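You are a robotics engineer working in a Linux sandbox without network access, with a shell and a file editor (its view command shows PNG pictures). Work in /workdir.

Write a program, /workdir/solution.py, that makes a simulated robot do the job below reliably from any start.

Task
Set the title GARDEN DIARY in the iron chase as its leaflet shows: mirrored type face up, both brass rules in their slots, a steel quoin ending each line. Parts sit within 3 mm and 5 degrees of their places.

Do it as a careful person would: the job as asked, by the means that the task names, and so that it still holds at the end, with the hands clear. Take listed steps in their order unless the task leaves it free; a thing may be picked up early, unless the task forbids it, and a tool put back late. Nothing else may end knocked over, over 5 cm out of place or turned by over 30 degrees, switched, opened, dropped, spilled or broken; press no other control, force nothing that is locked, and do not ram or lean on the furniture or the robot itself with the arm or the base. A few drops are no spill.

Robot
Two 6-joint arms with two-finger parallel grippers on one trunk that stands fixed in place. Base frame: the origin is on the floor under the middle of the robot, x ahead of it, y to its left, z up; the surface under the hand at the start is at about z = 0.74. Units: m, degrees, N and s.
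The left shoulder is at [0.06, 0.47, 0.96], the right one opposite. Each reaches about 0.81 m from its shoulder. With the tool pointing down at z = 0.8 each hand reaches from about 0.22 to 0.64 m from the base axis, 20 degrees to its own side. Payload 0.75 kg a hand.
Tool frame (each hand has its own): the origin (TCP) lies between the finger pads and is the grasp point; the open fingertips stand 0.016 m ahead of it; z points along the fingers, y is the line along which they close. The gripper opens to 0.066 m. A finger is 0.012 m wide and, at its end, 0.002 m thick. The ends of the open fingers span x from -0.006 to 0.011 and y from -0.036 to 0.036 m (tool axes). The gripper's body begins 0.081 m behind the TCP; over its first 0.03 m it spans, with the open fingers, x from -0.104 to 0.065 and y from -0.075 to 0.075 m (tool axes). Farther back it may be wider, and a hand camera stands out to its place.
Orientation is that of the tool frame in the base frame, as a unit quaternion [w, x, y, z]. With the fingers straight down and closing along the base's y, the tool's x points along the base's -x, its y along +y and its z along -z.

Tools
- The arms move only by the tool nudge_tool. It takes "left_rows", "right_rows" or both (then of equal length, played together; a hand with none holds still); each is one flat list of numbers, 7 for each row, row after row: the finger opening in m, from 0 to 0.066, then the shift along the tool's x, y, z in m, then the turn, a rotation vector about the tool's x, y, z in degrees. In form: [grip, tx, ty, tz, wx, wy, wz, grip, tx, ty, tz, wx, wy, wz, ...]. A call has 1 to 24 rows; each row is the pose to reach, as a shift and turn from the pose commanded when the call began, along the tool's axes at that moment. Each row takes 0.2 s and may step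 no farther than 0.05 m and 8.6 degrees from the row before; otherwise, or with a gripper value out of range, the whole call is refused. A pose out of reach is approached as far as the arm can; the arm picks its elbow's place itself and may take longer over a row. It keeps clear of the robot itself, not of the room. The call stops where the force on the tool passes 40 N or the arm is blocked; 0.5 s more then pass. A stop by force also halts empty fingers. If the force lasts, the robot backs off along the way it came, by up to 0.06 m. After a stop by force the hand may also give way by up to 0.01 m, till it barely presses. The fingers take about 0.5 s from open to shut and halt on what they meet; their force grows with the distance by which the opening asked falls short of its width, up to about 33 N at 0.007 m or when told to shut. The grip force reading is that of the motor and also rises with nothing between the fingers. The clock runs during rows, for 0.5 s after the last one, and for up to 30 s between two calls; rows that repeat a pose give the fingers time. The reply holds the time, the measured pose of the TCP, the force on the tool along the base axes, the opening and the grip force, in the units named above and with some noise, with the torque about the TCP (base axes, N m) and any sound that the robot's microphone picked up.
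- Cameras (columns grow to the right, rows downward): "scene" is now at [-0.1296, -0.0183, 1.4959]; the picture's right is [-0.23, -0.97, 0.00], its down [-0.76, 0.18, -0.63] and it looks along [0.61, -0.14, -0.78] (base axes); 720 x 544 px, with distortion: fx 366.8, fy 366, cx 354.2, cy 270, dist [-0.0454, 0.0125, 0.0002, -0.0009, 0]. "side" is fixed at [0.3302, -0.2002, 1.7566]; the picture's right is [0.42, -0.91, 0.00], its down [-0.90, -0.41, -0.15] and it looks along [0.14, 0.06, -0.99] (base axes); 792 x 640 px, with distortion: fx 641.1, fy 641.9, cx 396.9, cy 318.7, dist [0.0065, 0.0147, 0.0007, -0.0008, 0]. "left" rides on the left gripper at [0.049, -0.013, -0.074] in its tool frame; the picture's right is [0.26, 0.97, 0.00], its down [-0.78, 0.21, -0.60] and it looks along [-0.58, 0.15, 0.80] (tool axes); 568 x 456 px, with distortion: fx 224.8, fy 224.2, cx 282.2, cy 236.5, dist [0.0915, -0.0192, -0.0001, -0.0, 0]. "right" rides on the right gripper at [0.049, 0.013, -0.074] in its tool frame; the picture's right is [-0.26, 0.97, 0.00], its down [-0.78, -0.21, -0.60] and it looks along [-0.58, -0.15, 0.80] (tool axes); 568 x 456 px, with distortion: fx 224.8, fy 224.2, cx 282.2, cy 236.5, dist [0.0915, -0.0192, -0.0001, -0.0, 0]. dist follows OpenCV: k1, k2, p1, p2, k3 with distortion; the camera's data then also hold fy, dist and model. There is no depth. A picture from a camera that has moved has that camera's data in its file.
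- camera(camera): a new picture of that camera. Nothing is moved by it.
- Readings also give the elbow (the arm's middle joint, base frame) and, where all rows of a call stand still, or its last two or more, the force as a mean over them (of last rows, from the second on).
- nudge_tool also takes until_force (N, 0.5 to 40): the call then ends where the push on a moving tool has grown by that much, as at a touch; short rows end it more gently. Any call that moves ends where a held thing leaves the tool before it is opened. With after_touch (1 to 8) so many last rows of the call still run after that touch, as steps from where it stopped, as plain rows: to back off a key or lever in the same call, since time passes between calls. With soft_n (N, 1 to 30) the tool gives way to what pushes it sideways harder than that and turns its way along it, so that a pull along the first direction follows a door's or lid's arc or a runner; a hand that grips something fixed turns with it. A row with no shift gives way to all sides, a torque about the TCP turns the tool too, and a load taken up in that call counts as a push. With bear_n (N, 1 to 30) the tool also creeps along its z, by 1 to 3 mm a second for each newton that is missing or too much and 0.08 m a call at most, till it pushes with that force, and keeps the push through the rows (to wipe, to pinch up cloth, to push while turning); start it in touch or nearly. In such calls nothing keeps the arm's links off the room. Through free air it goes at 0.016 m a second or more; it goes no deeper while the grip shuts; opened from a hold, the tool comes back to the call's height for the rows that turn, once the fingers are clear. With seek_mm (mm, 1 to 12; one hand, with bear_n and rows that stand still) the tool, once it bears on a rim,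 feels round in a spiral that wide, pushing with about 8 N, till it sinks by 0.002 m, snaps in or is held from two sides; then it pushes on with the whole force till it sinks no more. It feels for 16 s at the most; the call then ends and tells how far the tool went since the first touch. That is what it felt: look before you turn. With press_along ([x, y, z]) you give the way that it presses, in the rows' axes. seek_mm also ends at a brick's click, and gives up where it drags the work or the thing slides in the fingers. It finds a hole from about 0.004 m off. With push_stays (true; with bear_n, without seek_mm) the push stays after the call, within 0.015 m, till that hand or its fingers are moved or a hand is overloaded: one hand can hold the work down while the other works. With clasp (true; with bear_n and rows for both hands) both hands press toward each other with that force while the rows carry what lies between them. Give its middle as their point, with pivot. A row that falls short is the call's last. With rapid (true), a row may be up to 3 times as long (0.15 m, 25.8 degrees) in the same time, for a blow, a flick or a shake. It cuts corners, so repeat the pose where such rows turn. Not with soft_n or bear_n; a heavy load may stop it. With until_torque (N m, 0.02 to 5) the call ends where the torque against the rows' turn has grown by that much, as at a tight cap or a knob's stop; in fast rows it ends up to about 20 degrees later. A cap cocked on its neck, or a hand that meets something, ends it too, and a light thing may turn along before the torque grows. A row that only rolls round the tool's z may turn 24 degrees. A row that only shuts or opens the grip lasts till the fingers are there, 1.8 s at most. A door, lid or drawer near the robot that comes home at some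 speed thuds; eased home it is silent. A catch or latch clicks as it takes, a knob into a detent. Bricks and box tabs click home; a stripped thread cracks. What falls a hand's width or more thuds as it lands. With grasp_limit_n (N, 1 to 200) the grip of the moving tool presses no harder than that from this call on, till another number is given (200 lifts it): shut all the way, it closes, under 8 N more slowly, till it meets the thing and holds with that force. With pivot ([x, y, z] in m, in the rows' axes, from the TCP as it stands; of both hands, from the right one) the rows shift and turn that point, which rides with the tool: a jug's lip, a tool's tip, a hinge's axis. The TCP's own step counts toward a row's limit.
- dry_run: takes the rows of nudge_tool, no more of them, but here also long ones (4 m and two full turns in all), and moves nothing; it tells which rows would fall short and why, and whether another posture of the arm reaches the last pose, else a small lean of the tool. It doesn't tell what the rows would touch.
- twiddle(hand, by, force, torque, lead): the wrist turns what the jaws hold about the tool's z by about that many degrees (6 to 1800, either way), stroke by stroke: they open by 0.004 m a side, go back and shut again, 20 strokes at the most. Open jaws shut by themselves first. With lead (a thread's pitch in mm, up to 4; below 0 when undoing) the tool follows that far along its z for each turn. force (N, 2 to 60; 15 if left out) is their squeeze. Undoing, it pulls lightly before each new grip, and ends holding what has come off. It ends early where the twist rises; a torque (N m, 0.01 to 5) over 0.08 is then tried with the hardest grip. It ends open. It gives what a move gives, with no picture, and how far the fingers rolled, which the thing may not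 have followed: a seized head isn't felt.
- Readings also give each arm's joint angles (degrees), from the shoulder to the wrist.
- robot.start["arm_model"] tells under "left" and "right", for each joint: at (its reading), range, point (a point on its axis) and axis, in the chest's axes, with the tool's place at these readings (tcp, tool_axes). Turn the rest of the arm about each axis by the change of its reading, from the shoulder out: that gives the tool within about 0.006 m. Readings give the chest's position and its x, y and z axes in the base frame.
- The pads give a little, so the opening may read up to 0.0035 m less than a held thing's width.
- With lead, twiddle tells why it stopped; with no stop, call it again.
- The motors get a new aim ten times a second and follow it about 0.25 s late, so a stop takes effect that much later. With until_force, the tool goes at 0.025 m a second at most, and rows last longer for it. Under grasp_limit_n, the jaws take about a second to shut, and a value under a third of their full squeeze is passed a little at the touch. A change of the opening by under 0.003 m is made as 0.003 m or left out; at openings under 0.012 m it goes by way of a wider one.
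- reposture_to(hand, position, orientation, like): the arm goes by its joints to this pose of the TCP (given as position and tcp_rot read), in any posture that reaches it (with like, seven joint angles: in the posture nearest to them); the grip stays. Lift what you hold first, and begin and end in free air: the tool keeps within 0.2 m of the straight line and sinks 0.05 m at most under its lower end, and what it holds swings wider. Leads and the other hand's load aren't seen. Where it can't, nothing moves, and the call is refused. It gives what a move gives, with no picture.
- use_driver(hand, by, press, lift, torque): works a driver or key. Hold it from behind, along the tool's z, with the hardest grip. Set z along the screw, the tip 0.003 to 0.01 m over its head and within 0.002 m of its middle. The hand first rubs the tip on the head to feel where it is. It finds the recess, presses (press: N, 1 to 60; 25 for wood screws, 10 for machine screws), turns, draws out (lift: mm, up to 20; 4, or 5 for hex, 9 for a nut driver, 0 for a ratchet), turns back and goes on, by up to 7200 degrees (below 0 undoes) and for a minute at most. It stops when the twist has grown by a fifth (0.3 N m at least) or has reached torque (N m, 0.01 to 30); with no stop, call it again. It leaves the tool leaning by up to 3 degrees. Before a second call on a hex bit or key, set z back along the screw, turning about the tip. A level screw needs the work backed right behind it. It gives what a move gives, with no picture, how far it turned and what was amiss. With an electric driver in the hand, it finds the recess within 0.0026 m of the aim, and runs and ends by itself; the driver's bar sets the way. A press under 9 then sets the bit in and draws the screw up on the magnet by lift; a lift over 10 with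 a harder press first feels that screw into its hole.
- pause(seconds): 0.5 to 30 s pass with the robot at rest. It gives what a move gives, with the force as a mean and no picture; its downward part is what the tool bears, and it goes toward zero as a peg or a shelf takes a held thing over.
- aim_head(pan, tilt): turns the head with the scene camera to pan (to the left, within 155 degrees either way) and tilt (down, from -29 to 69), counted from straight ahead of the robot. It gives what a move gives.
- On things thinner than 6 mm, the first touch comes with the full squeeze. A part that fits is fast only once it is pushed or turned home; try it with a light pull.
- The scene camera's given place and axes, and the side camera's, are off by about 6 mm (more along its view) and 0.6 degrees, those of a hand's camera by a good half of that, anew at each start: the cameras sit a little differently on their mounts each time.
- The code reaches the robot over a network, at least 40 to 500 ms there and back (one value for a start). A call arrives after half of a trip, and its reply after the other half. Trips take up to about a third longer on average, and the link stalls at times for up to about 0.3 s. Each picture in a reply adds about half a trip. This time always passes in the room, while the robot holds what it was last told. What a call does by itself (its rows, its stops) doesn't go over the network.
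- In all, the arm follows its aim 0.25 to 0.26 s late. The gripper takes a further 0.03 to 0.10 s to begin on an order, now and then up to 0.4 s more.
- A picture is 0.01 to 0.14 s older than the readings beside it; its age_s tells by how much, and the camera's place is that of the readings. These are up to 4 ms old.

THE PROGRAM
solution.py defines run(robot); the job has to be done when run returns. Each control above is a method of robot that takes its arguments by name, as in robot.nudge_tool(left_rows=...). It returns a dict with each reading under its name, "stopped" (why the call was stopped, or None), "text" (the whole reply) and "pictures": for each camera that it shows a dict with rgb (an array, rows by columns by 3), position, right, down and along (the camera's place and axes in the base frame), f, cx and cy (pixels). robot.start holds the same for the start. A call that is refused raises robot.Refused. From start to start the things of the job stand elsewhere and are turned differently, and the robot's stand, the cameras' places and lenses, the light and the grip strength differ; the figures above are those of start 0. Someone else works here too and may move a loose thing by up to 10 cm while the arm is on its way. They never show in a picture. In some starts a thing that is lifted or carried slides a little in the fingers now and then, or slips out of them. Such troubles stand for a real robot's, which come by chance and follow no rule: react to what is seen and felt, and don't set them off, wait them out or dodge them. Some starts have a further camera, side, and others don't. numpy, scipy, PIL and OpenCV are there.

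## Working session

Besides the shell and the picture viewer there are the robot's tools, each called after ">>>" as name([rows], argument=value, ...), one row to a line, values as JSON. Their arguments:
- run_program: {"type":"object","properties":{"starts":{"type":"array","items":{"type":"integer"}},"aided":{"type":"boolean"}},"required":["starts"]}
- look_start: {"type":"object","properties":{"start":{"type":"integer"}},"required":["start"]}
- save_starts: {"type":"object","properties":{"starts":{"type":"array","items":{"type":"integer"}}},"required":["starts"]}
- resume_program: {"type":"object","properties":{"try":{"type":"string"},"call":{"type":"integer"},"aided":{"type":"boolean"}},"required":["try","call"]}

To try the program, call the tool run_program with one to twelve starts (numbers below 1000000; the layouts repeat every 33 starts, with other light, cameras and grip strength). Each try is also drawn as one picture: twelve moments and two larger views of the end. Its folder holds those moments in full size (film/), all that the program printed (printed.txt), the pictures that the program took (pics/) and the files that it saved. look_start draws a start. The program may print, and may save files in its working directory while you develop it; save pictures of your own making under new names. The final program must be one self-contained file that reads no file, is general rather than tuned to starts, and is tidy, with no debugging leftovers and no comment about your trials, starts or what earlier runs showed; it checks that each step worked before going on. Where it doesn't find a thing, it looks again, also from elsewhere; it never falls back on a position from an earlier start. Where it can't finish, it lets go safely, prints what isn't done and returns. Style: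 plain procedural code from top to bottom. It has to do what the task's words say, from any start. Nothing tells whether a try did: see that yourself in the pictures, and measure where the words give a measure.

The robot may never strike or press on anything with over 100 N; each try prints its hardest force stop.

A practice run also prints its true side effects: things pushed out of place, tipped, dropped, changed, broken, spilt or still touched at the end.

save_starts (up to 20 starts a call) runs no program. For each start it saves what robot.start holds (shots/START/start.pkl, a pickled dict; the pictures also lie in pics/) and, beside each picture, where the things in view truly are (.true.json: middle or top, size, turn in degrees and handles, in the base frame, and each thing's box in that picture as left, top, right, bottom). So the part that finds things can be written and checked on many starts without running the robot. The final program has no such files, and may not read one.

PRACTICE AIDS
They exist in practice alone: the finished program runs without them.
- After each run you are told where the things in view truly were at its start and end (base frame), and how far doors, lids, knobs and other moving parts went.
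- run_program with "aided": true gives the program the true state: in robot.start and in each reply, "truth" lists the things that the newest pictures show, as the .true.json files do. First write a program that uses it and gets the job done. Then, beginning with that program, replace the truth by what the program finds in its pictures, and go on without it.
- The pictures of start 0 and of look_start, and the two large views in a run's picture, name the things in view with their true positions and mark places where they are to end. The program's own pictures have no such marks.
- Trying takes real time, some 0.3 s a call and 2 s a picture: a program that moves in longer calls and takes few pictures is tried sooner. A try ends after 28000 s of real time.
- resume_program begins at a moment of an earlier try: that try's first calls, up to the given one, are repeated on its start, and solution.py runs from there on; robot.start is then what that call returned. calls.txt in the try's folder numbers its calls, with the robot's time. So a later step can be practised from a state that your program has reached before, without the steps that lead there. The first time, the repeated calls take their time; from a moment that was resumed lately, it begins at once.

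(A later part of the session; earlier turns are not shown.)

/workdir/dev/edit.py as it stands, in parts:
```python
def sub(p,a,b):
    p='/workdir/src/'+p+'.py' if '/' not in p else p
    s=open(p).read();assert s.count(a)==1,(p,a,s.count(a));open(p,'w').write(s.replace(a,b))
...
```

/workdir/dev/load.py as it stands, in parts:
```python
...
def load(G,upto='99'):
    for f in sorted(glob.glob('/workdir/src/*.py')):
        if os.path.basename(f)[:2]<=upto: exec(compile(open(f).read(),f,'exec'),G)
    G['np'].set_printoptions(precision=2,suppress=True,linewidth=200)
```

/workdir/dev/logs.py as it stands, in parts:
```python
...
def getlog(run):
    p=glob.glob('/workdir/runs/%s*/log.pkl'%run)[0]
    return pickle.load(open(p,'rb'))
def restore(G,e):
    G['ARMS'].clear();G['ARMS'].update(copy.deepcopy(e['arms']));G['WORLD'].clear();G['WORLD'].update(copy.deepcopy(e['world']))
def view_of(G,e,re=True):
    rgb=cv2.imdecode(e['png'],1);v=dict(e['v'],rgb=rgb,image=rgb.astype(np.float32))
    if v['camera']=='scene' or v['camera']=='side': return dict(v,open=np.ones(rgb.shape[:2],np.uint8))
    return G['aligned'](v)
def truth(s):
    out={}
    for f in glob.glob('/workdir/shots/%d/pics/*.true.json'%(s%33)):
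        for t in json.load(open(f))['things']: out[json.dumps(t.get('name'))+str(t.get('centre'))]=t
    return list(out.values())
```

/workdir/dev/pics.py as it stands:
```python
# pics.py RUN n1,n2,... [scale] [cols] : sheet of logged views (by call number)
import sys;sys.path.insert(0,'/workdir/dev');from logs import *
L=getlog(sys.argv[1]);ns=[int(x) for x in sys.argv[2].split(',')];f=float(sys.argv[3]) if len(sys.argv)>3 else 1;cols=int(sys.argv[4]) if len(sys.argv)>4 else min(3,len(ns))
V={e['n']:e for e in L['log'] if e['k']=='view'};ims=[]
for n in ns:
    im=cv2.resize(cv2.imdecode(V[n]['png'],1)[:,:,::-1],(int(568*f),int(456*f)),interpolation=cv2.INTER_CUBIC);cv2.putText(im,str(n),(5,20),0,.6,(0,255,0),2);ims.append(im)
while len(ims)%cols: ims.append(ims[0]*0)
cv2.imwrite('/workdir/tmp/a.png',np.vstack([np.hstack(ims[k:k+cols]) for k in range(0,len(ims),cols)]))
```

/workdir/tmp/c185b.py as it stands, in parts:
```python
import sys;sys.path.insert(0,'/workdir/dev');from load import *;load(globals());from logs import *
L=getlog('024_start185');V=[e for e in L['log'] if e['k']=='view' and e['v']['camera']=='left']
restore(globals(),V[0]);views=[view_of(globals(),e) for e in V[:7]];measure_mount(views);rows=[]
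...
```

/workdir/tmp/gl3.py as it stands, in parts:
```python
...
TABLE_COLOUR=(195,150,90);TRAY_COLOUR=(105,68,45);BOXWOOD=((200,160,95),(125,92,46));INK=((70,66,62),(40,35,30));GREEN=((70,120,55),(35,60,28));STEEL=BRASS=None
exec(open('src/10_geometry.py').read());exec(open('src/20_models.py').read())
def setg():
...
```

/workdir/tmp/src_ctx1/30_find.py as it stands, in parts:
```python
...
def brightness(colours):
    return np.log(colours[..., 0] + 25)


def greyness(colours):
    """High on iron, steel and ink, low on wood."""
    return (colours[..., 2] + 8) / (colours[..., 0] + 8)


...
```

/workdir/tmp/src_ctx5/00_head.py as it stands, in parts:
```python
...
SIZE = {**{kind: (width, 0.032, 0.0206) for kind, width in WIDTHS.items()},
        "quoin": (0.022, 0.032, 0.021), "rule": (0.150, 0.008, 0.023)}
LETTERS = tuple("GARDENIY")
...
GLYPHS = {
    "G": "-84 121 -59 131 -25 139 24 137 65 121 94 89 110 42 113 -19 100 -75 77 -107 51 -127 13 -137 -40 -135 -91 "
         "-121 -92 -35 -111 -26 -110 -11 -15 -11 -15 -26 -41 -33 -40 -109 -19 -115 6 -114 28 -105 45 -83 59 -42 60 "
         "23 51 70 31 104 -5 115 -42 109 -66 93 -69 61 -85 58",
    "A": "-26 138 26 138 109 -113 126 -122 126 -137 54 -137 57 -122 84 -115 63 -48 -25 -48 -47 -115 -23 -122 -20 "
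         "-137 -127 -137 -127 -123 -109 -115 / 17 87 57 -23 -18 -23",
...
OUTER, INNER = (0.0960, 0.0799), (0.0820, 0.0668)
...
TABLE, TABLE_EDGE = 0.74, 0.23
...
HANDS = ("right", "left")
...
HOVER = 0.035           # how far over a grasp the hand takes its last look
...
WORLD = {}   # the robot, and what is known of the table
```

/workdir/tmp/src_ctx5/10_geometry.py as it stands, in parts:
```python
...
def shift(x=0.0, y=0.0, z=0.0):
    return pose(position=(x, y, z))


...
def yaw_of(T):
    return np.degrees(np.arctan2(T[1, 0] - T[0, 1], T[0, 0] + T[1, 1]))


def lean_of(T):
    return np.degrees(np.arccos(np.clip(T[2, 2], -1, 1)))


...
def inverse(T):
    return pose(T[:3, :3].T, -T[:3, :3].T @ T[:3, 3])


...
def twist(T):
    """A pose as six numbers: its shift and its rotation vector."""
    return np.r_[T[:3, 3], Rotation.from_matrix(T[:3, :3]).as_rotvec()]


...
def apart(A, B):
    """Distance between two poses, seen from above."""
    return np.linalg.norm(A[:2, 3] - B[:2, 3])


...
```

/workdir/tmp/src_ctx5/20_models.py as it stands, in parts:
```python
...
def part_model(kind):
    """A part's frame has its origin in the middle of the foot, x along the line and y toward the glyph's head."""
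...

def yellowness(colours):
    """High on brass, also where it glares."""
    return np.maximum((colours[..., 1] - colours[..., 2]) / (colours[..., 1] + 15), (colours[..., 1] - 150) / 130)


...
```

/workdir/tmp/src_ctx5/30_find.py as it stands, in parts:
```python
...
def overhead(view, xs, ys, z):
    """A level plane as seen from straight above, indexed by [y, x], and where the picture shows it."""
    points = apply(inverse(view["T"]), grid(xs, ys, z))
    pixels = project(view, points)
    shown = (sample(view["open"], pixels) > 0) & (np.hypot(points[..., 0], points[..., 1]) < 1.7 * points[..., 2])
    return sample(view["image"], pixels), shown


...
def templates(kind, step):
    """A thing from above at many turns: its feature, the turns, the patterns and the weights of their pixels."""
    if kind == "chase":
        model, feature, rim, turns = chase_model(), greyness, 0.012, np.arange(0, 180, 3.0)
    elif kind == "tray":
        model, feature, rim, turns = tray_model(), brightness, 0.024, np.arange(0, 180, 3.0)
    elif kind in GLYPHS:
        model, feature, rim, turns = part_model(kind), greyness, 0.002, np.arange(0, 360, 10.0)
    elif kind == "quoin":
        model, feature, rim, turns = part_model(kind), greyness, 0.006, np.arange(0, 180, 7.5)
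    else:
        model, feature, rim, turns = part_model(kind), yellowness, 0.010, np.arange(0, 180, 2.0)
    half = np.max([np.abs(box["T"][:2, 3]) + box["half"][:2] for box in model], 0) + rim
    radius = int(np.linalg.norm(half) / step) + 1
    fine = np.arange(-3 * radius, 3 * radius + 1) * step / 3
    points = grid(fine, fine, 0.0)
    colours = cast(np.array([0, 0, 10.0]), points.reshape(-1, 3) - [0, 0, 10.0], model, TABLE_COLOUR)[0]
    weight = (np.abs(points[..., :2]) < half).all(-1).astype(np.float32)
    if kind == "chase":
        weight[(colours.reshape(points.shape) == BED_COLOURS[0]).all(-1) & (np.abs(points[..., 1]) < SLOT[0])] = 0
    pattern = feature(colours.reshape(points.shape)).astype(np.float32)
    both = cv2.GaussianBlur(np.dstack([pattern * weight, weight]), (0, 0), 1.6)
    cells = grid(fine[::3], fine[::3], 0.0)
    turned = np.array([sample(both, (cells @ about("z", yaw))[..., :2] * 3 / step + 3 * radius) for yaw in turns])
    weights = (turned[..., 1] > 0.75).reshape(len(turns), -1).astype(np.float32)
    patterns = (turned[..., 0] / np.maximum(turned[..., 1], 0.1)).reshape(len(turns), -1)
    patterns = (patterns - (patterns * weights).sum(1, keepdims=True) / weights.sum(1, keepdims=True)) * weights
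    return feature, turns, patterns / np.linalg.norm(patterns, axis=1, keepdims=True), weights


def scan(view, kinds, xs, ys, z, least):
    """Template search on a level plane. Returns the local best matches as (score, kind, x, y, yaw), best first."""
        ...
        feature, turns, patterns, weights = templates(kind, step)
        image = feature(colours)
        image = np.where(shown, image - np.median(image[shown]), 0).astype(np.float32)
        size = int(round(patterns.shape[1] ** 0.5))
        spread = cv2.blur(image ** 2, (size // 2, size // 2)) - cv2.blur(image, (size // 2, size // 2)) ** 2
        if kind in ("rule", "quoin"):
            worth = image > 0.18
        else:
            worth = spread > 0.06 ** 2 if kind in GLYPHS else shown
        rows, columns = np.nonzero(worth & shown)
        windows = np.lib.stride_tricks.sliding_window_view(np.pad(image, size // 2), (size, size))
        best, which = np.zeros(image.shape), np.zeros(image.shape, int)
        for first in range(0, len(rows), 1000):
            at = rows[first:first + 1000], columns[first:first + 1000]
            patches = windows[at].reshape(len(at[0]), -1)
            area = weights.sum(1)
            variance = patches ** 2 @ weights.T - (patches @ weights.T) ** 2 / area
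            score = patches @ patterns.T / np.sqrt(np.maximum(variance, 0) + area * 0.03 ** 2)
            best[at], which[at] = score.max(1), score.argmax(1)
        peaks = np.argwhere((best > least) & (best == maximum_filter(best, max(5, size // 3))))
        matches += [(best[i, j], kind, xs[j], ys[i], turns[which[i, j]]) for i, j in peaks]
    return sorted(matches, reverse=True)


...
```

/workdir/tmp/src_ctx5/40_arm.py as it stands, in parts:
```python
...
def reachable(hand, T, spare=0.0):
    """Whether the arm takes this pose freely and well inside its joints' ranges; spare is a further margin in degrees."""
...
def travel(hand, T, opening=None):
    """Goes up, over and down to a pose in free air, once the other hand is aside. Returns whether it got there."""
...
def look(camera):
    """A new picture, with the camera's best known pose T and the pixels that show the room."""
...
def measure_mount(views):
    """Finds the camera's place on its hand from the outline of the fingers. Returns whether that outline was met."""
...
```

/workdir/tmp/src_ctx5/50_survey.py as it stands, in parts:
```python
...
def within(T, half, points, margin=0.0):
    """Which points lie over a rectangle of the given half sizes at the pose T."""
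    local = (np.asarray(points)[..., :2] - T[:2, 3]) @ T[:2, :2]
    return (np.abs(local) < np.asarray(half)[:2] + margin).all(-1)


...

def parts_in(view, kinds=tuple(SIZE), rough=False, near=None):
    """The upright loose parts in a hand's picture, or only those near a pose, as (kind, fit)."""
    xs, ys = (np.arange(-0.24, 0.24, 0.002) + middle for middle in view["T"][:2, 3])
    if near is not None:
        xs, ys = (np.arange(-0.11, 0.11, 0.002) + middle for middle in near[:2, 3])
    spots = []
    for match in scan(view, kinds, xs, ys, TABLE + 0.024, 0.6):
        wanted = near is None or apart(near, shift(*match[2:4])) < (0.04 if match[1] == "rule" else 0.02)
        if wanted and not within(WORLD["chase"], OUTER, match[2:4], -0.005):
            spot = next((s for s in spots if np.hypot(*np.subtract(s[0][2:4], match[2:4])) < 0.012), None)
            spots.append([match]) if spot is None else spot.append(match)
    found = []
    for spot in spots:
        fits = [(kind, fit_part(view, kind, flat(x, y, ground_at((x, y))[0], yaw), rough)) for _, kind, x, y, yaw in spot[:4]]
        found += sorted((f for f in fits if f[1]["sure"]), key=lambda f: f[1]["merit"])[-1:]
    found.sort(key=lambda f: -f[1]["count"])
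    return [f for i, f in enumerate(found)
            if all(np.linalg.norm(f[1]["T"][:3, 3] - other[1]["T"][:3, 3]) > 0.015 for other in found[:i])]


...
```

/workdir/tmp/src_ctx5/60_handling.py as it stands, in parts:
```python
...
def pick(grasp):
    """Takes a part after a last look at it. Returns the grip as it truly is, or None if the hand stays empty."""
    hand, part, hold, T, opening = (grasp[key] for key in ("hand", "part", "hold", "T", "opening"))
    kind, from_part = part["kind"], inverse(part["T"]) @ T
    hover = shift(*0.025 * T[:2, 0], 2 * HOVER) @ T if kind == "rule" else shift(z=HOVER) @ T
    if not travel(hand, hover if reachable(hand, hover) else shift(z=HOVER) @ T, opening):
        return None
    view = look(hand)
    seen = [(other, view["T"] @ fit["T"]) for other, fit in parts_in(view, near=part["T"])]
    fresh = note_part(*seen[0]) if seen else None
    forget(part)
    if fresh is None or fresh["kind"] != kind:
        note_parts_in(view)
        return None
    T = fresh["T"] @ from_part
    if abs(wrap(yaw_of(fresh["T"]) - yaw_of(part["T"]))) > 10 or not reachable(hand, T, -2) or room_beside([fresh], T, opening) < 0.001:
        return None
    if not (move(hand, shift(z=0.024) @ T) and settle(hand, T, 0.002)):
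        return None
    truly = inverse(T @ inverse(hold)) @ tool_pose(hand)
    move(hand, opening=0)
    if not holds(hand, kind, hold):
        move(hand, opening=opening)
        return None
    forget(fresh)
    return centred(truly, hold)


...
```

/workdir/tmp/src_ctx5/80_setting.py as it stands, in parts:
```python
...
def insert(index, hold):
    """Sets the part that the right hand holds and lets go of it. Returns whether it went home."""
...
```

View /workdir/tmp/a.png

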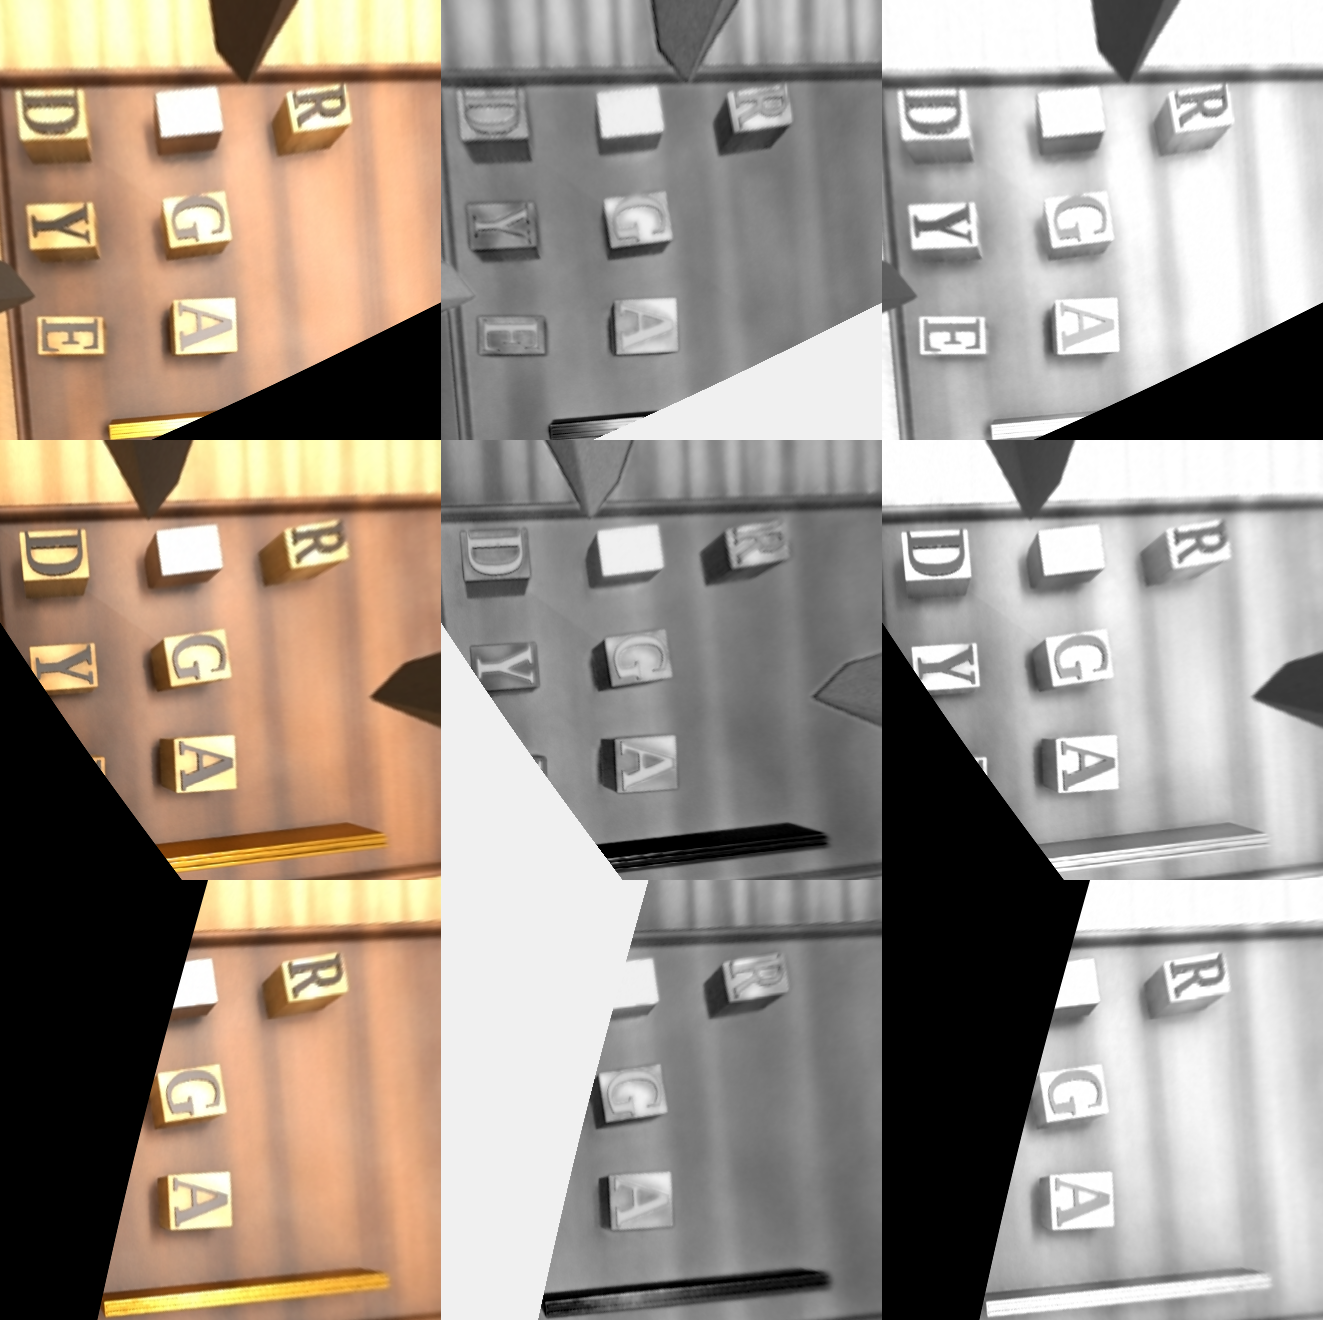

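```bash
cd /workdir && export OPENBLAS_NUM_THREADS=1; cat > tmp/ev1.py <<'E'
import sys;sys.path.insert(0,'/workdir/dev');from load import *;load(globals());from logs import *
import time
src=open('src/30_find.py').read()
def variant(k,rim):
    s=src.replace('part_model(kind), greyness, 0.002,','part_model(kind), (lambda c: greyness(c)-%g*brightness(c)), %g,'%(k,rim));exec(s,globals())
names={'letter %s type'%c.lower():c for c in LETTERS};names.update({'leaf ornament':'leaf'})
runs=sorted(os.path.basename(x) for x in glob.glob('runs/02[0134]*'))[int(sys.argv[1])::2]
for r in runs:
    L=getlog(r);s=int(r.split('start')[1]);tr=[(names[t['name']],np.array(t.get('centre') or t.get('top'))) for t in truth(s) if t['name'] in names]
    out=[]
    for k,rim in((0,.002),(.6,.002),(.6,-.0003),(1.2,-.0003)):
        variant(k,rim);o=[]
        for h in HANDS:
            V=[e for e in L['log'] if e['k']=='view' and e['v']['camera']==h][:7]
            if not V: continue
            restore(globals(),V[0]);views=[view_of(globals(),e) for e in V];measure_mount(views);n=0;tot=0;sc=[]
            for v in map(aligned,views):
                xs, ys = (np.arange(-0.24, 0.24, 0.002) + m for m in v["T"][:2, 3])
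                ms=scan(v,tuple(GLYPHS),xs,ys,TABLE+0.024,0.6);tot+=len(ms)
                for kind,p in tr:
                    g=[m[0] for m in ms if m[1]==kind and np.hypot(m[2]-p[0],m[3]-p[1])<.025 and kind!='I' and kind!='leaf']
                    if g: n+=1;sc.append(max(g))
            o.append('%2d/%3d %.2f'%(n,tot,np.median(sc or [0])))
        out.append(' '.join(o))
    print(r[9:],' | '.join(out),flush=True)
E
(timeout 560 python tmp/ev1.py 0 > tmp/ev1a.txt 2>&1 &  timeout 560 python tmp/ev1.py 1 > tmp/ev1b.txt 2>&1; wait); cat tmp/ev1a.txt tmp/ev1b.txt
```

```text
100 19/218 0.81 13/140 0.69 | 19/600 0.78 23/526 0.74 | 19/946 0.89 24/856 0.88 | 19/1422 0.89 24/1387 0.90
102 16/140 0.79 23/188 0.77 | 16/386 0.80 27/417 0.79 | 17/693 0.88 27/792 0.89 | 17/1125 0.88 27/1355 0.89
104 18/227 0.79 23/164 0.69 | 18/594 0.81 27/542 0.75 | 18/921 0.88 29/899 0.86 | 18/1325 0.88 29/1353 0.89
132 17/202 0.80 21/221 0.73 | 18/524 0.76 25/577 0.78 | 18/861 0.88 26/943 0.88 | 19/1309 0.88 26/1653 0.89
134 18/225 0.77 15/167 0.70 | 19/597 0.85 22/483 0.75 | 19/840 0.90 24/797 0.87 | 19/1275 0.91 24/1340 0.88
136 18/232 0.81 23/165 0.74 | 19/578 0.80 24/448 0.77 | 19/961 0.91 25/816 0.90 | 19/1431 0.90 25/1393 0.89
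144 16/159 0.77 12/144 0.76 | 17/661 0.78 24/546 0.78 | 18/1052 0.89 24/917 0.87 | 18/1627 0.89 24/1625 0.88
152 16/139 0.79 20/146 0.74 | 16/502 0.77 23/471 0.74 | 17/801 0.88 26/759 0.87 | 17/1221 0.87 25/1281 0.87
157 20/209 0.78 23/168 0.69 | 21/601 0.81 27/500 0.76 | 21/983 0.90 30/908 0.88 | 21/1302 0.90 30/1453 0.90
165 17/175 0.79 18/175 0.75 | 17/494 0.76 24/500 0.77 | 17/839 0.89 25/811 0.87 | 17/1304 0.88 25/1502 0.87
166 17/174 0.79 20/172 0.75 | 16/571 0.82 22/475 0.79 | 18/871 0.90 25/824 0.88 | 18/1330 0.89 25/1365 0.89
168 16/190 0.79 19/161 0.75 | 16/504 0.81 22/422 0.79 | 18/817 0.88 23/769 0.89 | 18/1185 0.88 23/1358 0.90
173 18/203 0.82 16/157 0.71 | 18/424 0.78 21/460 0.78 | 18/753 0.90 23/828 0.88 | 18/1180 0.91 23/1273 0.89
182 18/194 0.78 22/163 0.73 | 17/444 0.75 25/491 0.80 | 18/814 0.90 26/772 0.89 | 18/1214 0.90 26/1326 0.88
187 17/200 0.78 20/131 0.74 | 17/667 0.80 26/470 0.76 | 18/1023 0.89 26/836 0.88 | 19/1446 0.88 26/1460 0.88
193 20/206 0.78 17/166 0.71 | 21/611 0.79 22/458 0.81 | 21/982 0.88 24/794 0.90 | 21/1335 0.86 25/1303 0.90
101 17/186 0.83 19/171 0.79 | 17/503 0.84 24/489 0.76 | 17/784 0.91 26/821 0.89 | 17/1174 0.90 26/1299 0.89
103 18/208 0.80 22/131 0.75 | 18/578 0.80 25/460 0.78 | 20/940 0.91 27/833 0.89 | 20/1422 0.91 27/1360 0.89
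99 17/196 0.81 22/227 0.78 | 18/535 0.77 25/550 0.79 | 18/876 0.88 25/901 0.89 | 18/1306 0.88 25/1549 0.89
133 18/226 0.81 24/232 0.77 | 18/554 0.82 25/478 0.78 | 20/883 0.88 26/836 0.90 | 20/1281 0.87 26/1459 0.90
135 15/155 0.81 16/176 0.67 | 15/435 0.82 26/498 0.79 | 17/732 0.90 27/818 0.87 | 16/1184 0.90 27/1345 0.88
140 16/146 0.79 22/168 0.74 | 17/444 0.74 23/426 0.77 | 18/791 0.89 26/760 0.90 | 18/1128 0.89 26/1288 0.91
150 16/204 0.81 17/137 0.77 | 16/510 0.81 24/539 0.82 | 18/916 0.87 25/833 0.89 | 19/1417 0.85 24/1322 0.88
154  |  |  | 
164 18/199 0.78 20/171 0.74 | 18/586 0.78 24/456 0.81 | 19/933 0.87 25/870 0.90 | 19/1425 0.87 25/1456 0.90
183 18/230 0.80 18/150 0.71 | 19/587 0.79 26/446 0.79 | 19/1082 0.87 27/744 0.86 | 19/1617 0.87 27/1265 0.87
167 15/153 0.74 15/139 0.67 | 16/560 0.80 23/487 0.78 | 17/814 0.87 24/793 0.87 | 17/1240 0.87 24/1360 0.88
169 18/213 0.76 22/154 0.74 | 19/615 0.81 24/513 0.79 | 22/964 0.88 25/895 0.91 | 21/1438 0.89 25/1407 0.91
177 18/213 0.80 21/166 0.78 | 18/580 0.81 24/470 0.79 | 19/996 0.89 24/808 0.90 | 19/1490 0.87 24/1569 0.91
185  4/261 0.67 | 19/526 0.75 | 19/765 0.75 | 25/1382 0.79
190 18/236 0.81 22/143 0.78 | 19/504 0.83 23/472 0.77 | 19/908 0.91 25/939 0.90 | 20/1267 0.89 25/1494 0.90
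197 16/182 0.77 19/160 0.67 | 18/613 0.77 26/522 0.77 | 19/965 0.87 26/954 0.87 | 19/1487 0.88 26/1594 0.88
```

```bash
cd /workdir && export OPENBLAS_NUM_THREADS=1 && cat > tmp/ev2.py <<'E'
import sys;sys.path.insert(0,'/workdir/dev');from load import *;load(globals());from logs import *
import time
src=open('src/30_find.py').read()
def variant(f,rim,sp):
    s=src.replace('part_model(kind), greyness, 0.002,','part_model(kind), (lambda c: %s), %g,'%(f,rim)).replace('spread > 0.06 ** 2','spread > %g ** 2'%sp);exec(s,globals())
names={'letter %s type'%c.lower():c for c in LETTERS};names.update({'leaf ornament':'leaf'})
runs=['024_start185','024_start167','024_start197','021_start135','020_start100','021_start144'][int(sys.argv[1])::2]
for r in runs:
    L=getlog(r);s=int(r.split('start')[1]);tr=[(names[t['name']],np.array(t.get('centre') or t.get('top'))) for t in truth(s) if t['name'] in names]
    for f,rim,sp in (('greyness(c)-1.2*brightness(c)',-.0003,.1),('greyness(c)-2.5*brightness(c)',-.0003,.2),('greyness(c)-1.2*np.log(c[...,1]+25)',-.0003,.1),('-np.log(c[...,0]+25)',-.0003,.06),('greyness(c)-c[...,0]/120',-.0003,.1),('greyness(c)-c[...,0]/60',-.0003,.2)):
        variant(f,rim,sp);o=[]
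        for h in HANDS:
            V=[e for e in L['log'] if e['k']=='view' and e['v']['camera']==h][:7]
            if not V: continue
            restore(globals(),V[0]);views=[view_of(globals(),e) for e in V];measure_mount(views);sc=[];al=[];t0=time.time()
            for v in map(aligned,views):
                xs, ys = (np.arange(-0.24, 0.24, 0.002) + m for m in v["T"][:2, 3])
                ms=scan(v,tuple(GLYPHS),xs,ys,TABLE+0.024,0.6);al+=[m[0] for m in ms]
                for kind,p in tr:
                    g=[m[0] for m in ms if m[1]==kind and np.hypot(m[2]-p[0],m[3]-p[1])<.025]
                    if g: sc.append(max(g))
            o.append(' '.join('%2d/%4d'%((np.array(sc)>t).sum(),(np.array(al)>t).sum()) for t in (.6,.7,.75,.8))+' %.1fs'%(time.time()-t0))
        print(r[9:],' | '.join(o),f,flush=True)
E
(timeout 560 python tmp/ev2.py 0 > tmp/ev1a.txt 2>&1 &  timeout 560 python tmp/ev2.py 1 > tmp/ev1b.txt 2>&1; wait); cat tmp/ev1a.txt tmp/ev1b.txt
```

```text
185 25/1109 20/ 421 19/ 226 12/  88 0.6s greyness(c)-1.2*brightness(c)
185 24/1336 23/ 567 23/ 325 20/ 169 0.5s greyness(c)-2.5*brightness(c)
185 24/1225 23/ 530 22/ 297 19/ 155 0.6s greyness(c)-1.2*np.log(c[...,1]+25)
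185 24/1331 23/ 563 23/ 311 21/ 166 0.6s -np.log(c[...,0]+25)
185 25/1340 23/ 492 23/ 273 20/ 114 0.7s greyness(c)-c[...,0]/120
185 24/1453 23/ 582 23/ 341 21/ 170 0.7s greyness(c)-c[...,0]/60
197 31/1344 31/ 518 27/ 301 26/ 133 0.6s | 26/1401 26/ 562 26/ 298 26/ 155 0.7s greyness(c)-1.2*brightness(c)
197 31/1605 30/ 600 27/ 370 26/ 197 0.6s | 26/1514 26/ 664 26/ 384 26/ 212 0.7s greyness(c)-2.5*brightness(c)
197 31/1467 29/ 541 27/ 351 26/ 185 0.6s | 26/1454 26/ 633 26/ 379 25/ 202 0.6s greyness(c)-1.2*np.log(c[...,1]+25)
197 31/1589 28/ 610 26/ 349 25/ 199 0.7s | 26/1472 26/ 674 26/ 395 25/ 212 0.8s -np.log(c[...,0]+25)
197 31/1273 30/ 463 27/ 243 26/ 111 0.7s | 26/1344 26/ 460 26/ 244 26/ 113 0.7s greyness(c)-c[...,0]/120
197 31/1448 29/ 508 27/ 317 26/ 176 0.7s | 26/1430 26/ 531 26/ 318 26/ 193 0.7s greyness(c)-c[...,0]/60
100 34/1330 31/ 499 31/ 291 29/ 155 0.7s | 24/1238 24/ 464 24/ 234 23/ 107 0.6s greyness(c)-1.2*brightness(c)
100 34/1385 31/ 565 30/ 325 29/ 196 0.7s | 24/1327 24/ 552 24/ 303 23/ 148 0.6s greyness(c)-2.5*brightness(c)
100 33/1274 31/ 510 31/ 322 29/ 186 0.6s | 24/1233 24/ 497 24/ 278 23/ 143 0.6s greyness(c)-1.2*np.log(c[...,1]+25)
100 33/1334 31/ 548 30/ 333 29/ 195 0.7s | 24/1237 24/ 510 24/ 291 23/ 137 0.7s -np.log(c[...,0]+25)
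100 34/1058 31/ 365 31/ 202 29/  98 0.7s | 24/1215 24/ 394 24/ 196 23/  96 0.7s greyness(c)-c[...,0]/120
100 34/1157 31/ 420 31/ 261 29/ 162 0.7s | 24/1264 24/ 429 24/ 234 23/ 136 0.7s greyness(c)-c[...,0]/60
167 29/1160 27/ 377 26/ 233 26/ 113 0.6s | 24/1217 24/ 446 23/ 256 22/ 110 0.6s greyness(c)-1.2*brightness(c)
167 29/1203 28/ 416 26/ 240 24/ 130 0.6s | 24/1271 24/ 501 23/ 292 21/ 149 0.6s greyness(c)-2.5*brightness(c)
167 29/1093 27/ 365 26/ 218 23/ 117 0.6s | 24/1164 24/ 429 23/ 246 20/ 137 0.6s greyness(c)-1.2*np.log(c[...,1]+25)
167 28/1122 27/ 383 25/ 212 22/ 105 0.7s | 25/1164 24/ 442 22/ 255 19/ 135 0.7s -np.log(c[...,0]+25)
167 29/1051 27/ 347 27/ 202 26/  86 0.7s | 24/1092 24/ 398 23/ 206 21/  99 0.6s greyness(c)-c[...,0]/120
167 28/1127 27/ 370 27/ 216 24/ 115 0.7s | 24/1159 24/ 435 23/ 261 19/ 141 0.6s greyness(c)-c[...,0]/60
135 27/1086 26/ 372 25/ 205 24/  90 0.6s | 27/1175 26/ 471 25/ 250 23/ 118 0.6s greyness(c)-1.2*brightness(c)
135 28/1143 26/ 411 25/ 250 24/ 141 0.6s | 27/1299 26/ 524 25/ 331 22/ 156 0.6s greyness(c)-2.5*brightness(c)
135 28/1015 25/ 363 24/ 234 24/ 131 0.6s | 27/1225 26/ 504 25/ 322 22/ 150 0.6s greyness(c)-1.2*np.log(c[...,1]+25)
135 28/1054 25/ 396 24/ 250 23/ 149 0.7s | 27/1270 26/ 525 24/ 350 23/ 151 0.7s -np.log(c[...,0]+25)
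135 28/ 771 26/ 218 25/ 118 24/  54 0.6s | 27/1075 26/ 340 25/ 179 23/  67 0.7s greyness(c)-c[...,0]/120
135 27/ 900 26/ 314 25/ 195 24/ 100 0.6s | 27/1145 26/ 446 25/ 262 22/ 127 0.7s greyness(c)-c[...,0]/60
144 31/1528 27/ 579 27/ 358 27/ 177 0.7s | 24/1454 24/ 616 24/ 338 23/ 173 0.6s greyness(c)-1.2*brightness(c)
144 31/1621 27/ 665 27/ 409 26/ 227 0.7s | 24/1622 24/ 753 24/ 467 22/ 230 0.6s greyness(c)-2.5*brightness(c)
144 31/1500 27/ 609 27/ 385 26/ 223 0.6s | 24/1578 24/ 722 24/ 424 22/ 220 0.6s greyness(c)-1.2*np.log(c[...,1]+25)
144 31/1594 27/ 665 27/ 382 26/ 225 0.7s | 24/1668 24/ 747 23/ 461 22/ 212 0.7s -np.log(c[...,0]+25)
144 31/1338 27/ 492 27/ 291 27/ 152 0.7s | 24/1442 24/ 537 24/ 280 22/ 148 0.7s greyness(c)-c[...,0]/120
144 31/1432 27/ 541 27/ 356 27/ 196 0.7s | 24/1551 24/ 652 24/ 391 22/ 210 0.7s greyness(c)-c[...,0]/60
```

```bash
cd /workdir && export OPENBLAS_NUM_THREADS=1 && cat dev/edit.py && cat > tmp/e1.py <<'E'
import sys;sys.path.insert(0,'/workdir/dev');from edit import *
sub('20_models','''def yellowness(colours):''','''def inkiness(colours):
    """High on a type's relief and low on its body, also where the ink glares or the picture is too bright."""
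    return greyness(colours) - colours[..., 0] / 120


def yellowness(colours):''')
sub('30_find','part_model(kind), greyness, 0.002,','part_model(kind), inkiness, -0.0003,')
sub('30_find','spread > 0.06 ** 2','spread > 0.1 ** 2')
sub('30_find','(best > least) &','(best > least + 0.1 * (kind in GLYPHS)) &')
E
python tmp/e1.py; cat > tmp/ev3.py <<'E'
import sys;sys.path.insert(0,'/workdir/dev');from load import *;load(globals());from logs import *
for r in sorted(os.path.basename(x) for x in glob.glob('runs/02[0134]*')):
    L=getlog(r);o=[]
    for h in HANDS:
        cs=[]
        for e in [e for e in L['log'] if e['k']=='view' and e['v']['camera']==h][:40]:
            restore(globals(),e);v=view_of(globals(),e)
            c,s=overhead(v,np.arange(.25,.3,.004),np.arange(-.3,.15,.004),TABLE)
            if s.sum()>100: cs.append(np.median(c[s],0))
        o.append('%s %s'%(np.median(cs,0).round(),np.max(cs,0).round()) if cs else '-')
    print(r[9:],*o,sep=' | ')
E
python tmp/ev3.py
```

```text
def sub(p,a,b):
    p='/workdir/src/'+p+'.py' if '/' not in p else p
    s=open(p).read();assert s.count(a)==1,(p,a,s.count(a));open(p,'w').write(s.replace(a,b))
def cut(p,a,b,new):
    p='/workdir/src/'+p+'.py' if '/' not in p else p
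    s=open(p).read();i=s.index(a);j=s.index(b,i) if b else len(s);open(p,'w').write(s[:i]+new+s[j:])
100 | [164. 129.  86.] [173. 135.  91.] | [182. 124.  74.] [243. 168. 101.]
101 | [188. 140.  86.] [209. 165. 116.] | [181. 131.  79.] [202. 147.  89.]
102 | [199. 153.  99.] [206. 159. 104.] | [179. 137.  87.] [196. 154.  98.]
103 | [174. 127.  79.] [204. 152. 102.] | [172. 130.  81.] [189. 144.  91.]
104 | [213. 163. 109.] [249. 193. 137.] | [210. 166. 118.] [241. 188. 132.]
99 | [213. 164. 113.] [249. 199. 155.] | [183. 143.  98.] [191. 150. 103.]
132 | [226. 183. 129.] [237. 189. 132.] | [214. 169. 111.] [214. 169. 111.]
133 | [244. 192. 137.] [244. 192. 137.] | [204. 167. 114.] [204. 167. 114.]
134 | [245. 182. 117.] [255. 210. 150.] | [206. 153. 105.] [230. 174. 121.]
135 | [143. 114.  77.] [157. 127.  88.] | [186. 142.  91.] [217. 167. 107.]
136 | [206. 158. 101.] [231. 185. 131.] | [183. 140.  89.] [197. 153. 100.]
140 | [189. 142.  87.] [229. 176. 121.] | [193. 150.  96.] [212. 167. 109.]
144 | [204. 153.  98.] [204. 153.  98.] | [252. 195. 128.] [252. 195. 128.]
150 | [182. 135.  84.] [218. 168. 114.] | [200. 146.  91.] [224. 165. 101.]
152 | [163. 122.  76.] [190. 147.  96.] | [190. 142.  88.] [190. 142.  88.]
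154 | - | -
157 | [220. 170. 116.] [220. 170. 116.] | [204. 159. 105.] [218. 171. 115.]
164 | [191. 150. 100.] [227. 175. 118.] | [201. 156.  99.] [211. 164. 104.]
165 | [179. 141.  92.] [208. 165. 112.] | [183. 132.  83.] [202. 147.  93.]
183 | [151. 118.  82.] [213. 169. 114.] | [232. 171. 109.] [232. 171. 109.]
166 | [201. 149.  90.] [241. 183. 117.] | [208. 160. 103.] [218. 167. 107.]
167 | [210. 157.  97.] [253. 202. 140.] | [185. 137.  85.] [195. 150.  98.]
168 | [149. 117.  75.] [204. 161. 105.] | [200. 157. 101.] [200. 157. 101.]
169 | [233. 170. 108.] [255. 192. 133.] | [197. 145.  92.] [216. 161. 103.]
173 | [157. 130.  92.] [222. 185. 140.] | [236. 181. 116.] [248. 193. 125.]
177 | [207. 155. 105.] [229. 173. 118.] | [210. 160. 105.] [229. 175. 115.]
182 | [192. 149.  94.] [204. 157. 105.] | [221. 168. 109.] [227. 173. 112.]
185 | - | [244. 213. 138.] [254. 235. 154.]
187 | [161. 115.  72.] [232. 175. 118.] | [191. 143.  89.] [214. 160. 101.]
190 | [157. 112.  70.] [188. 141.  97.] | [198. 151.  98.] [203. 155. 100.]
193 | [200. 153.  99.] [234. 188. 132.] | [209. 161. 103.] [217. 168. 110.]
197 | [213. 157.  99.] [245. 182. 115.] | [216. 164. 105.] [227. 174. 112.]
```

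```bash
cd /workdir && export OPENBLAS_NUM_THREADS=1; python dev/tr.py 024_start167 313 313 f | cut -c1-120; python dev/pics.py 024_start167 313,315,317 0.9 3;  python dev/tr.py 024_start167 0 296 | grep -a "> pick\|search" | head -60
```

```text
313 VIEW left
    fit Y 0.35 52 [ 0.8 -3.5 -0.2  0.2  0.1 11.5]
    fit 22x32 0.00 0 [0. 0. 0. 0. 0. 0.]
    fit A 0.24 46 [ 1.9 10.9 -3.4 -0.   0.   4.1]
    fit R 0.61 114 [ -2.1 -10.2   2.7   0.    0.   -5.5]
    fit I 0.00 0 [0. 0. 0. 0. 0. 0.]
313 < pick None
313 > search R 1
50 > search G 1
50 < search None
50 > pick left G(592.6,141.3,744.0|-93.9 ln0.0) ln20
61 > search G 1
61 < search None
61 > search G 1
61 < search None
61 > pick right G(293.3,-31.8,740.0|-179.8 ln0.0) ln0 plain
79 > search A 1
79 < search None
79 > pick right A(570.4,-306.0,744.0|-96.1 ln0.0) ln0 plain
95 > search R 1
95 < search None
95 > pick right R(569.4,-415.7,744.0|-92.1 ln0.0) ln0 plain
109 > search D 1
109 < search None
109 > pick left D(524.1,85.7,744.0|-89.6 ln0.0) ln10
120 > search D 2
120 < search None
120 > search D 1
120 < search None
120 > pick right D(290.8,-15.2,740.0|-59.4 ln0.0) ln0 plain
135 > search E 1
135 < search None
135 > pick left E(522.9,194.5,744.0|-85.9 ln0.0) ln0
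145 > search E 1
145 < search None
145 > search E 1
145 < search None
145 > pick right E(277.2,-1.5,740.0|-179.3 ln0.0) ln0 plain
166 > search N 1
166 < search None
166 > pick right N(500.7,-361.0,744.0|-91.3 ln0.0) ln0 plain
179 > search leaf 1
179 < search None
179 > pick right leaf(500.6,-415.0,744.0|-96.9 ln0.0) ln0 plain
198 > search D 1
198 < search None
198 > pick right D(639.4,-361.5,744.0|-85.2 ln0.0) ln10
209 > search D 1
209 < search None
209 > search D 1
209 < search None
209 > pick right D(290.3,-166.3,740.0|0.4 ln0.0) ln0 plain
222 > search I 1
222 < search None
222 > pick right I(640.2,-307.0,744.0|-86.1 ln0.0) ln10
231 > search I 1
231 < search None
231 > search I 1
231 < search None
231 > pick right I(380.5,-301.0,740.0|-180.0 ln0.0) ln0 plain
246 > search A 1
246 < search None
246 > pick left A(592.1,195.6,744.0|-87.8 ln0.0) ln10
259 > search A 1
259 < search None
259 > search A 1
259 < search None
259 > pick right A(291.3,-18.1,740.0|-60.0 ln0.0) ln0 plain
```

View /workdir/tmp/a.png

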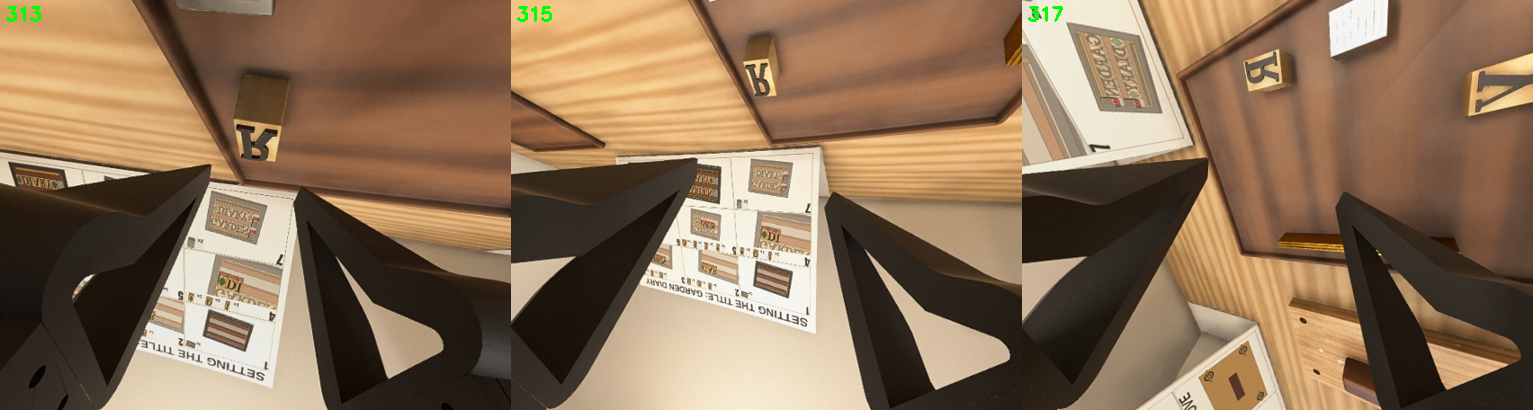

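```bash
cd /workdir && export OPENBLAS_NUM_THREADS=1 && cat > tmp/e2.py <<'E'
import sys;sys.path.insert(0,'/workdir/dev');from edit import *
cut('50_survey','def parts_in(','    found = []','''def parts_in(view, kinds=tuple(SIZE), rough=False, near=None):
    """The upright loose parts in a hand's picture, or only those near a known part, as (kind, fit)."""
    half, middle, spots = 0.24, view["T"], []
    if near is not None:
        half, middle, spots = 0.11, near["T"], [[(1, near["kind"], *near["T"][:2, 3], yaw_of(near["T"]))]]
    for match in scan(view, kinds, *(np.arange(-half, half, 0.002) + at for at in middle[:2, 3]), TABLE + 0.024, 0.6):
        wanted = near is None or apart(middle, shift(*match[2:4])) < (0.04 if match[1] == "rule" else 0.02)
        if wanted and not within(WORLD["chase"], OUTER, match[2:4], -0.005):
            spot = next((s for s in spots if np.hypot(*np.subtract(s[0][2:4], match[2:4])) < 0.012), None)
            spots.append([match]) if spot is None else spot.append(match)
''')
cut('60_handling','''    hover = shift(*0.025''','''    fresh = note_part''','''    for rise in np.array([1, 2]) * HOVER + HOVER * (kind == "rule"):
        hover = shift(*0.025 * (kind == "rule") * T[:2, 0], rise) @ T
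        if not travel(hand, hover if reachable(hand, hover) else shift(z=HOVER) @ T, opening):
            return None
        view = look(hand)
        if seen := [(other, view["T"] @ fit["T"]) for other, fit in parts_in(view, near=part)]:
            break
''')
E
python tmp/e2.py; cat > tmp/ev4.py <<'E'
# all pick views of the logs again with the present detector
import sys;sys.path.insert(0,'/workdir/dev');from load import *;load(globals());from logs import *
for r in sorted(os.path.basename(x) for x in glob.glob('runs/02[34]*'))[int(sys.argv[1])::2]:
    L=getlog(r)['log'];o=[];n=0;t0=time.time()
    for i,e in enumerate(L):
        if e['k']=='in' and e['name']=='pick':
            part=e['a'][0]['part'];ve=next(x for x in L[i:] if x['k']=='view');out=next(x for x in L[i:] if x['k']=='out' and x['name']=='pick')
            if ve['n']>out['n']: continue
            restore(globals(),ve);v=view_of(globals(),ve);s=parts_in(v,near=part);n+=1
            if not s or s[0][0]!=part['kind'] or out['r'] is None or len(s)>1 or apart(v['T']@s[0][1]['T'],part['T'])>.005: o.append('%d %s was:%s now:%s'%(ve['n'],part['kind'],out['r'] is not None,[(k,round(float(f['share']),2),round(float(apart(v['T']@f['T'],part['T'])*1000))) for k,f in s]))
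    print(r[9:],n,'%.1fs'%((time.time()-t0)/max(n,1)),*o,sep=' | ',flush=True)
E
(python tmp/ev4.py 0 > tmp/ev1a.txt 2>&1 &  python tmp/ev4.py 1 > tmp/ev1b.txt 2>&1; wait); cat tmp/ev1a.txt tmp/ev1b.txt
```

```text
165 | 26 | 0.1s | 189 D was:False now:[]
166 | 29 | 0.1s | 233 A was:False now:[] | 419 quoin was:False now:[('quoin', 1.0, 1)]
168 | 23 | 0.1s | 85 G was:True now:[('G', 0.78, 5)] | 155 E was:True now:[('E', 0.77, 6)] | 213 D was:True now:[('D', 0.74, 6)] | 266 A was:True now:[('A', 0.7, 6)] | 281 R was:False now:[] | 299 R was:True now:[('R', 0.79, 6)]
173 | 27 | 0.1s | 53 G was:False now:[('G', 0.73, 4)] | 357 rule was:True now:[('rule', 0.84, 10)] | 408 rule was:True now:[('rule', 0.89, 10)]
182 | 25 | 0.1s | 350 rule was:True now:[('rule', 0.84, 7)]
187 | 31 | 0.1s | 245 A was:False now:[] | 276 R was:False now:[('R', 0.92, 2)]
193 | 27 | 0.1s | 269 R was:True now:[('R', 0.82, 7)]
183 | 26 | 0.1s | 375 rule was:True now:[('rule', 0.88, 6)]
167 | 26 | 0.1s | 313 R was:False now:[('R', 0.91, 1)] | 319 R was:False now:[('R', 0.94, 1)] | 325 R was:False now:[('R', 0.92, 1)] | 331 R was:False now:[('R', 0.93, 1)] | 337 R was:False now:[('R', 0.93, 1)] | 343 R was:False now:[('R', 0.92, 1)] | 349 R was:False now:[('R', 0.91, 1)] | 355 R was:False now:[('R', 0.92, 1)] | 361 R was:False now:[('R', 0.93, 1)] | 367 R was:False now:[('R', 0.92, 1)]
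169 | 25 | 0.1s
177 | 27 | 0.1s | 205 D was:False now:[('D', 0.74, 3)] | 273 R was:False now:[('R', 0.91, 2)] | 371 rule was:True now:[('rule', 0.71, 11)]
185 | 0 | 0.0s
190 | 28 | 0.1s | 129 E was:False now:[]
197 | 28 | 0.1s | 444 quoin was:False now:[('quoin', 0.95, 2)]
```

```bash
cd /workdir && export OPENBLAS_NUM_THREADS=1 && cat > tmp/ev5.py <<'E'
import sys;sys.path.insert(0,'/workdir/dev');from load import *;load(globals());from logs import *
for r,ns in (('024_start168',(85,155,213,266,299)),('024_start173',(53,)),('024_start177',(205,)),('024_start193',(269,))):
    L=getlog(r)['log']
    for n in ns:
        i=next(i for i,e in enumerate(L) if e['k']=='view' and e['n']==n);part=[e for e in L[:i] if e['k']=='in' and e['name']=='pick'][-1]['a'][0]['part']
        restore(globals(),L[i]);v=view_of(globals(),L[i]);k,f=parts_in(v,near=part)[0]
        old=max((e for e in L if e['k']=='fit' and e['n']==n and e['what']==k),key=lambda e:e['share'],default=None)
        T=v['T']@f['T'];print(r,n,k,round(f['share'],2),f['count'],'z %.1f lean %.1f'%(T[2,3]*1000,lean_of(T)),old and (round(old['share'],2),twist(inverse(old['T'])@f['T'])[:3]*1000))
E
python tmp/ev5.py; python dev/tr.py 024_start168 30 50 | head -40;  python dev/tr.py 024_start168 360 380 l| tail -12
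```

```text
024_start168 85 G 0.78 162 z 743.6 lean 0.2 (np.float64(0.78), array([0., 0., 0.]))
024_start168 155 E 0.77 170 z 743.6 lean 0.2 (np.float64(0.77), array([0., 0., 0.]))
024_start168 213 D 0.74 160 z 743.7 lean 0.1 (np.float64(0.74), array([ 0., -0., -0.]))
024_start168 266 A 0.7 148 z 743.0 lean 0.1 (np.float64(0.7), array([0., 0., 0.]))
024_start168 299 R 0.79 165 z 744.0 lean 0.1 (np.float64(0.79), array([0., 0., 0.]))
024_start173 53 G 0.73 151 z 747.2 lean 0.3 (np.float64(0.73), array([0., 0., 0.]))
024_start177 205 D 0.74 160 z 742.5 lean 0.1 (np.float64(0.74), array([-0., -0.,  0.]))
024_start193 269 R 0.82 154 z 747.1 lean 0.4 (np.float64(0.82), array([ 0.04, -0.21,  0.13]))
30 VIEW right
32 VIEW right
34 VIEW right
34 < calibrate 0.0009617
34 < survey [view view view]
36 VIEW right
36 > draw_chase_near
38 VIEW right
38 < chase False (665.5,-87.0,740.0|-7.1 ln0.0)
38 < chase True (658.4,-100.8,744.4|-7.2 ln0.2)
38 < chase True (658.0,-100.8,744.6|-7.2 ln0.1)
38 < find_chase None
40 VIEW right
40 < chase True (659.4,-100.8,744.2|-7.0 ln0.5)
48 STOP stopped in row 4 (right hand): the held thing left the tool; the commanded pose is now the measured one
370 < check_seat True
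370 < set_part True
370 > set_part 14
370 > fetch rule
370 > search rule 1
370 < search None
370 > pick left rule(526.6,243.7,744.0|-178.8 ln0.0) ln0
374 VIEW left
376 < settle True
377 < pick (3.6,0.0,28.8|0.0 ln179.9)
377 > put_down left rule
quoin(506.2,83.9,744.0|-92.8 ln0.0) quoin(518.9,-269.3,744.0|-110.1 ln0.0)
```

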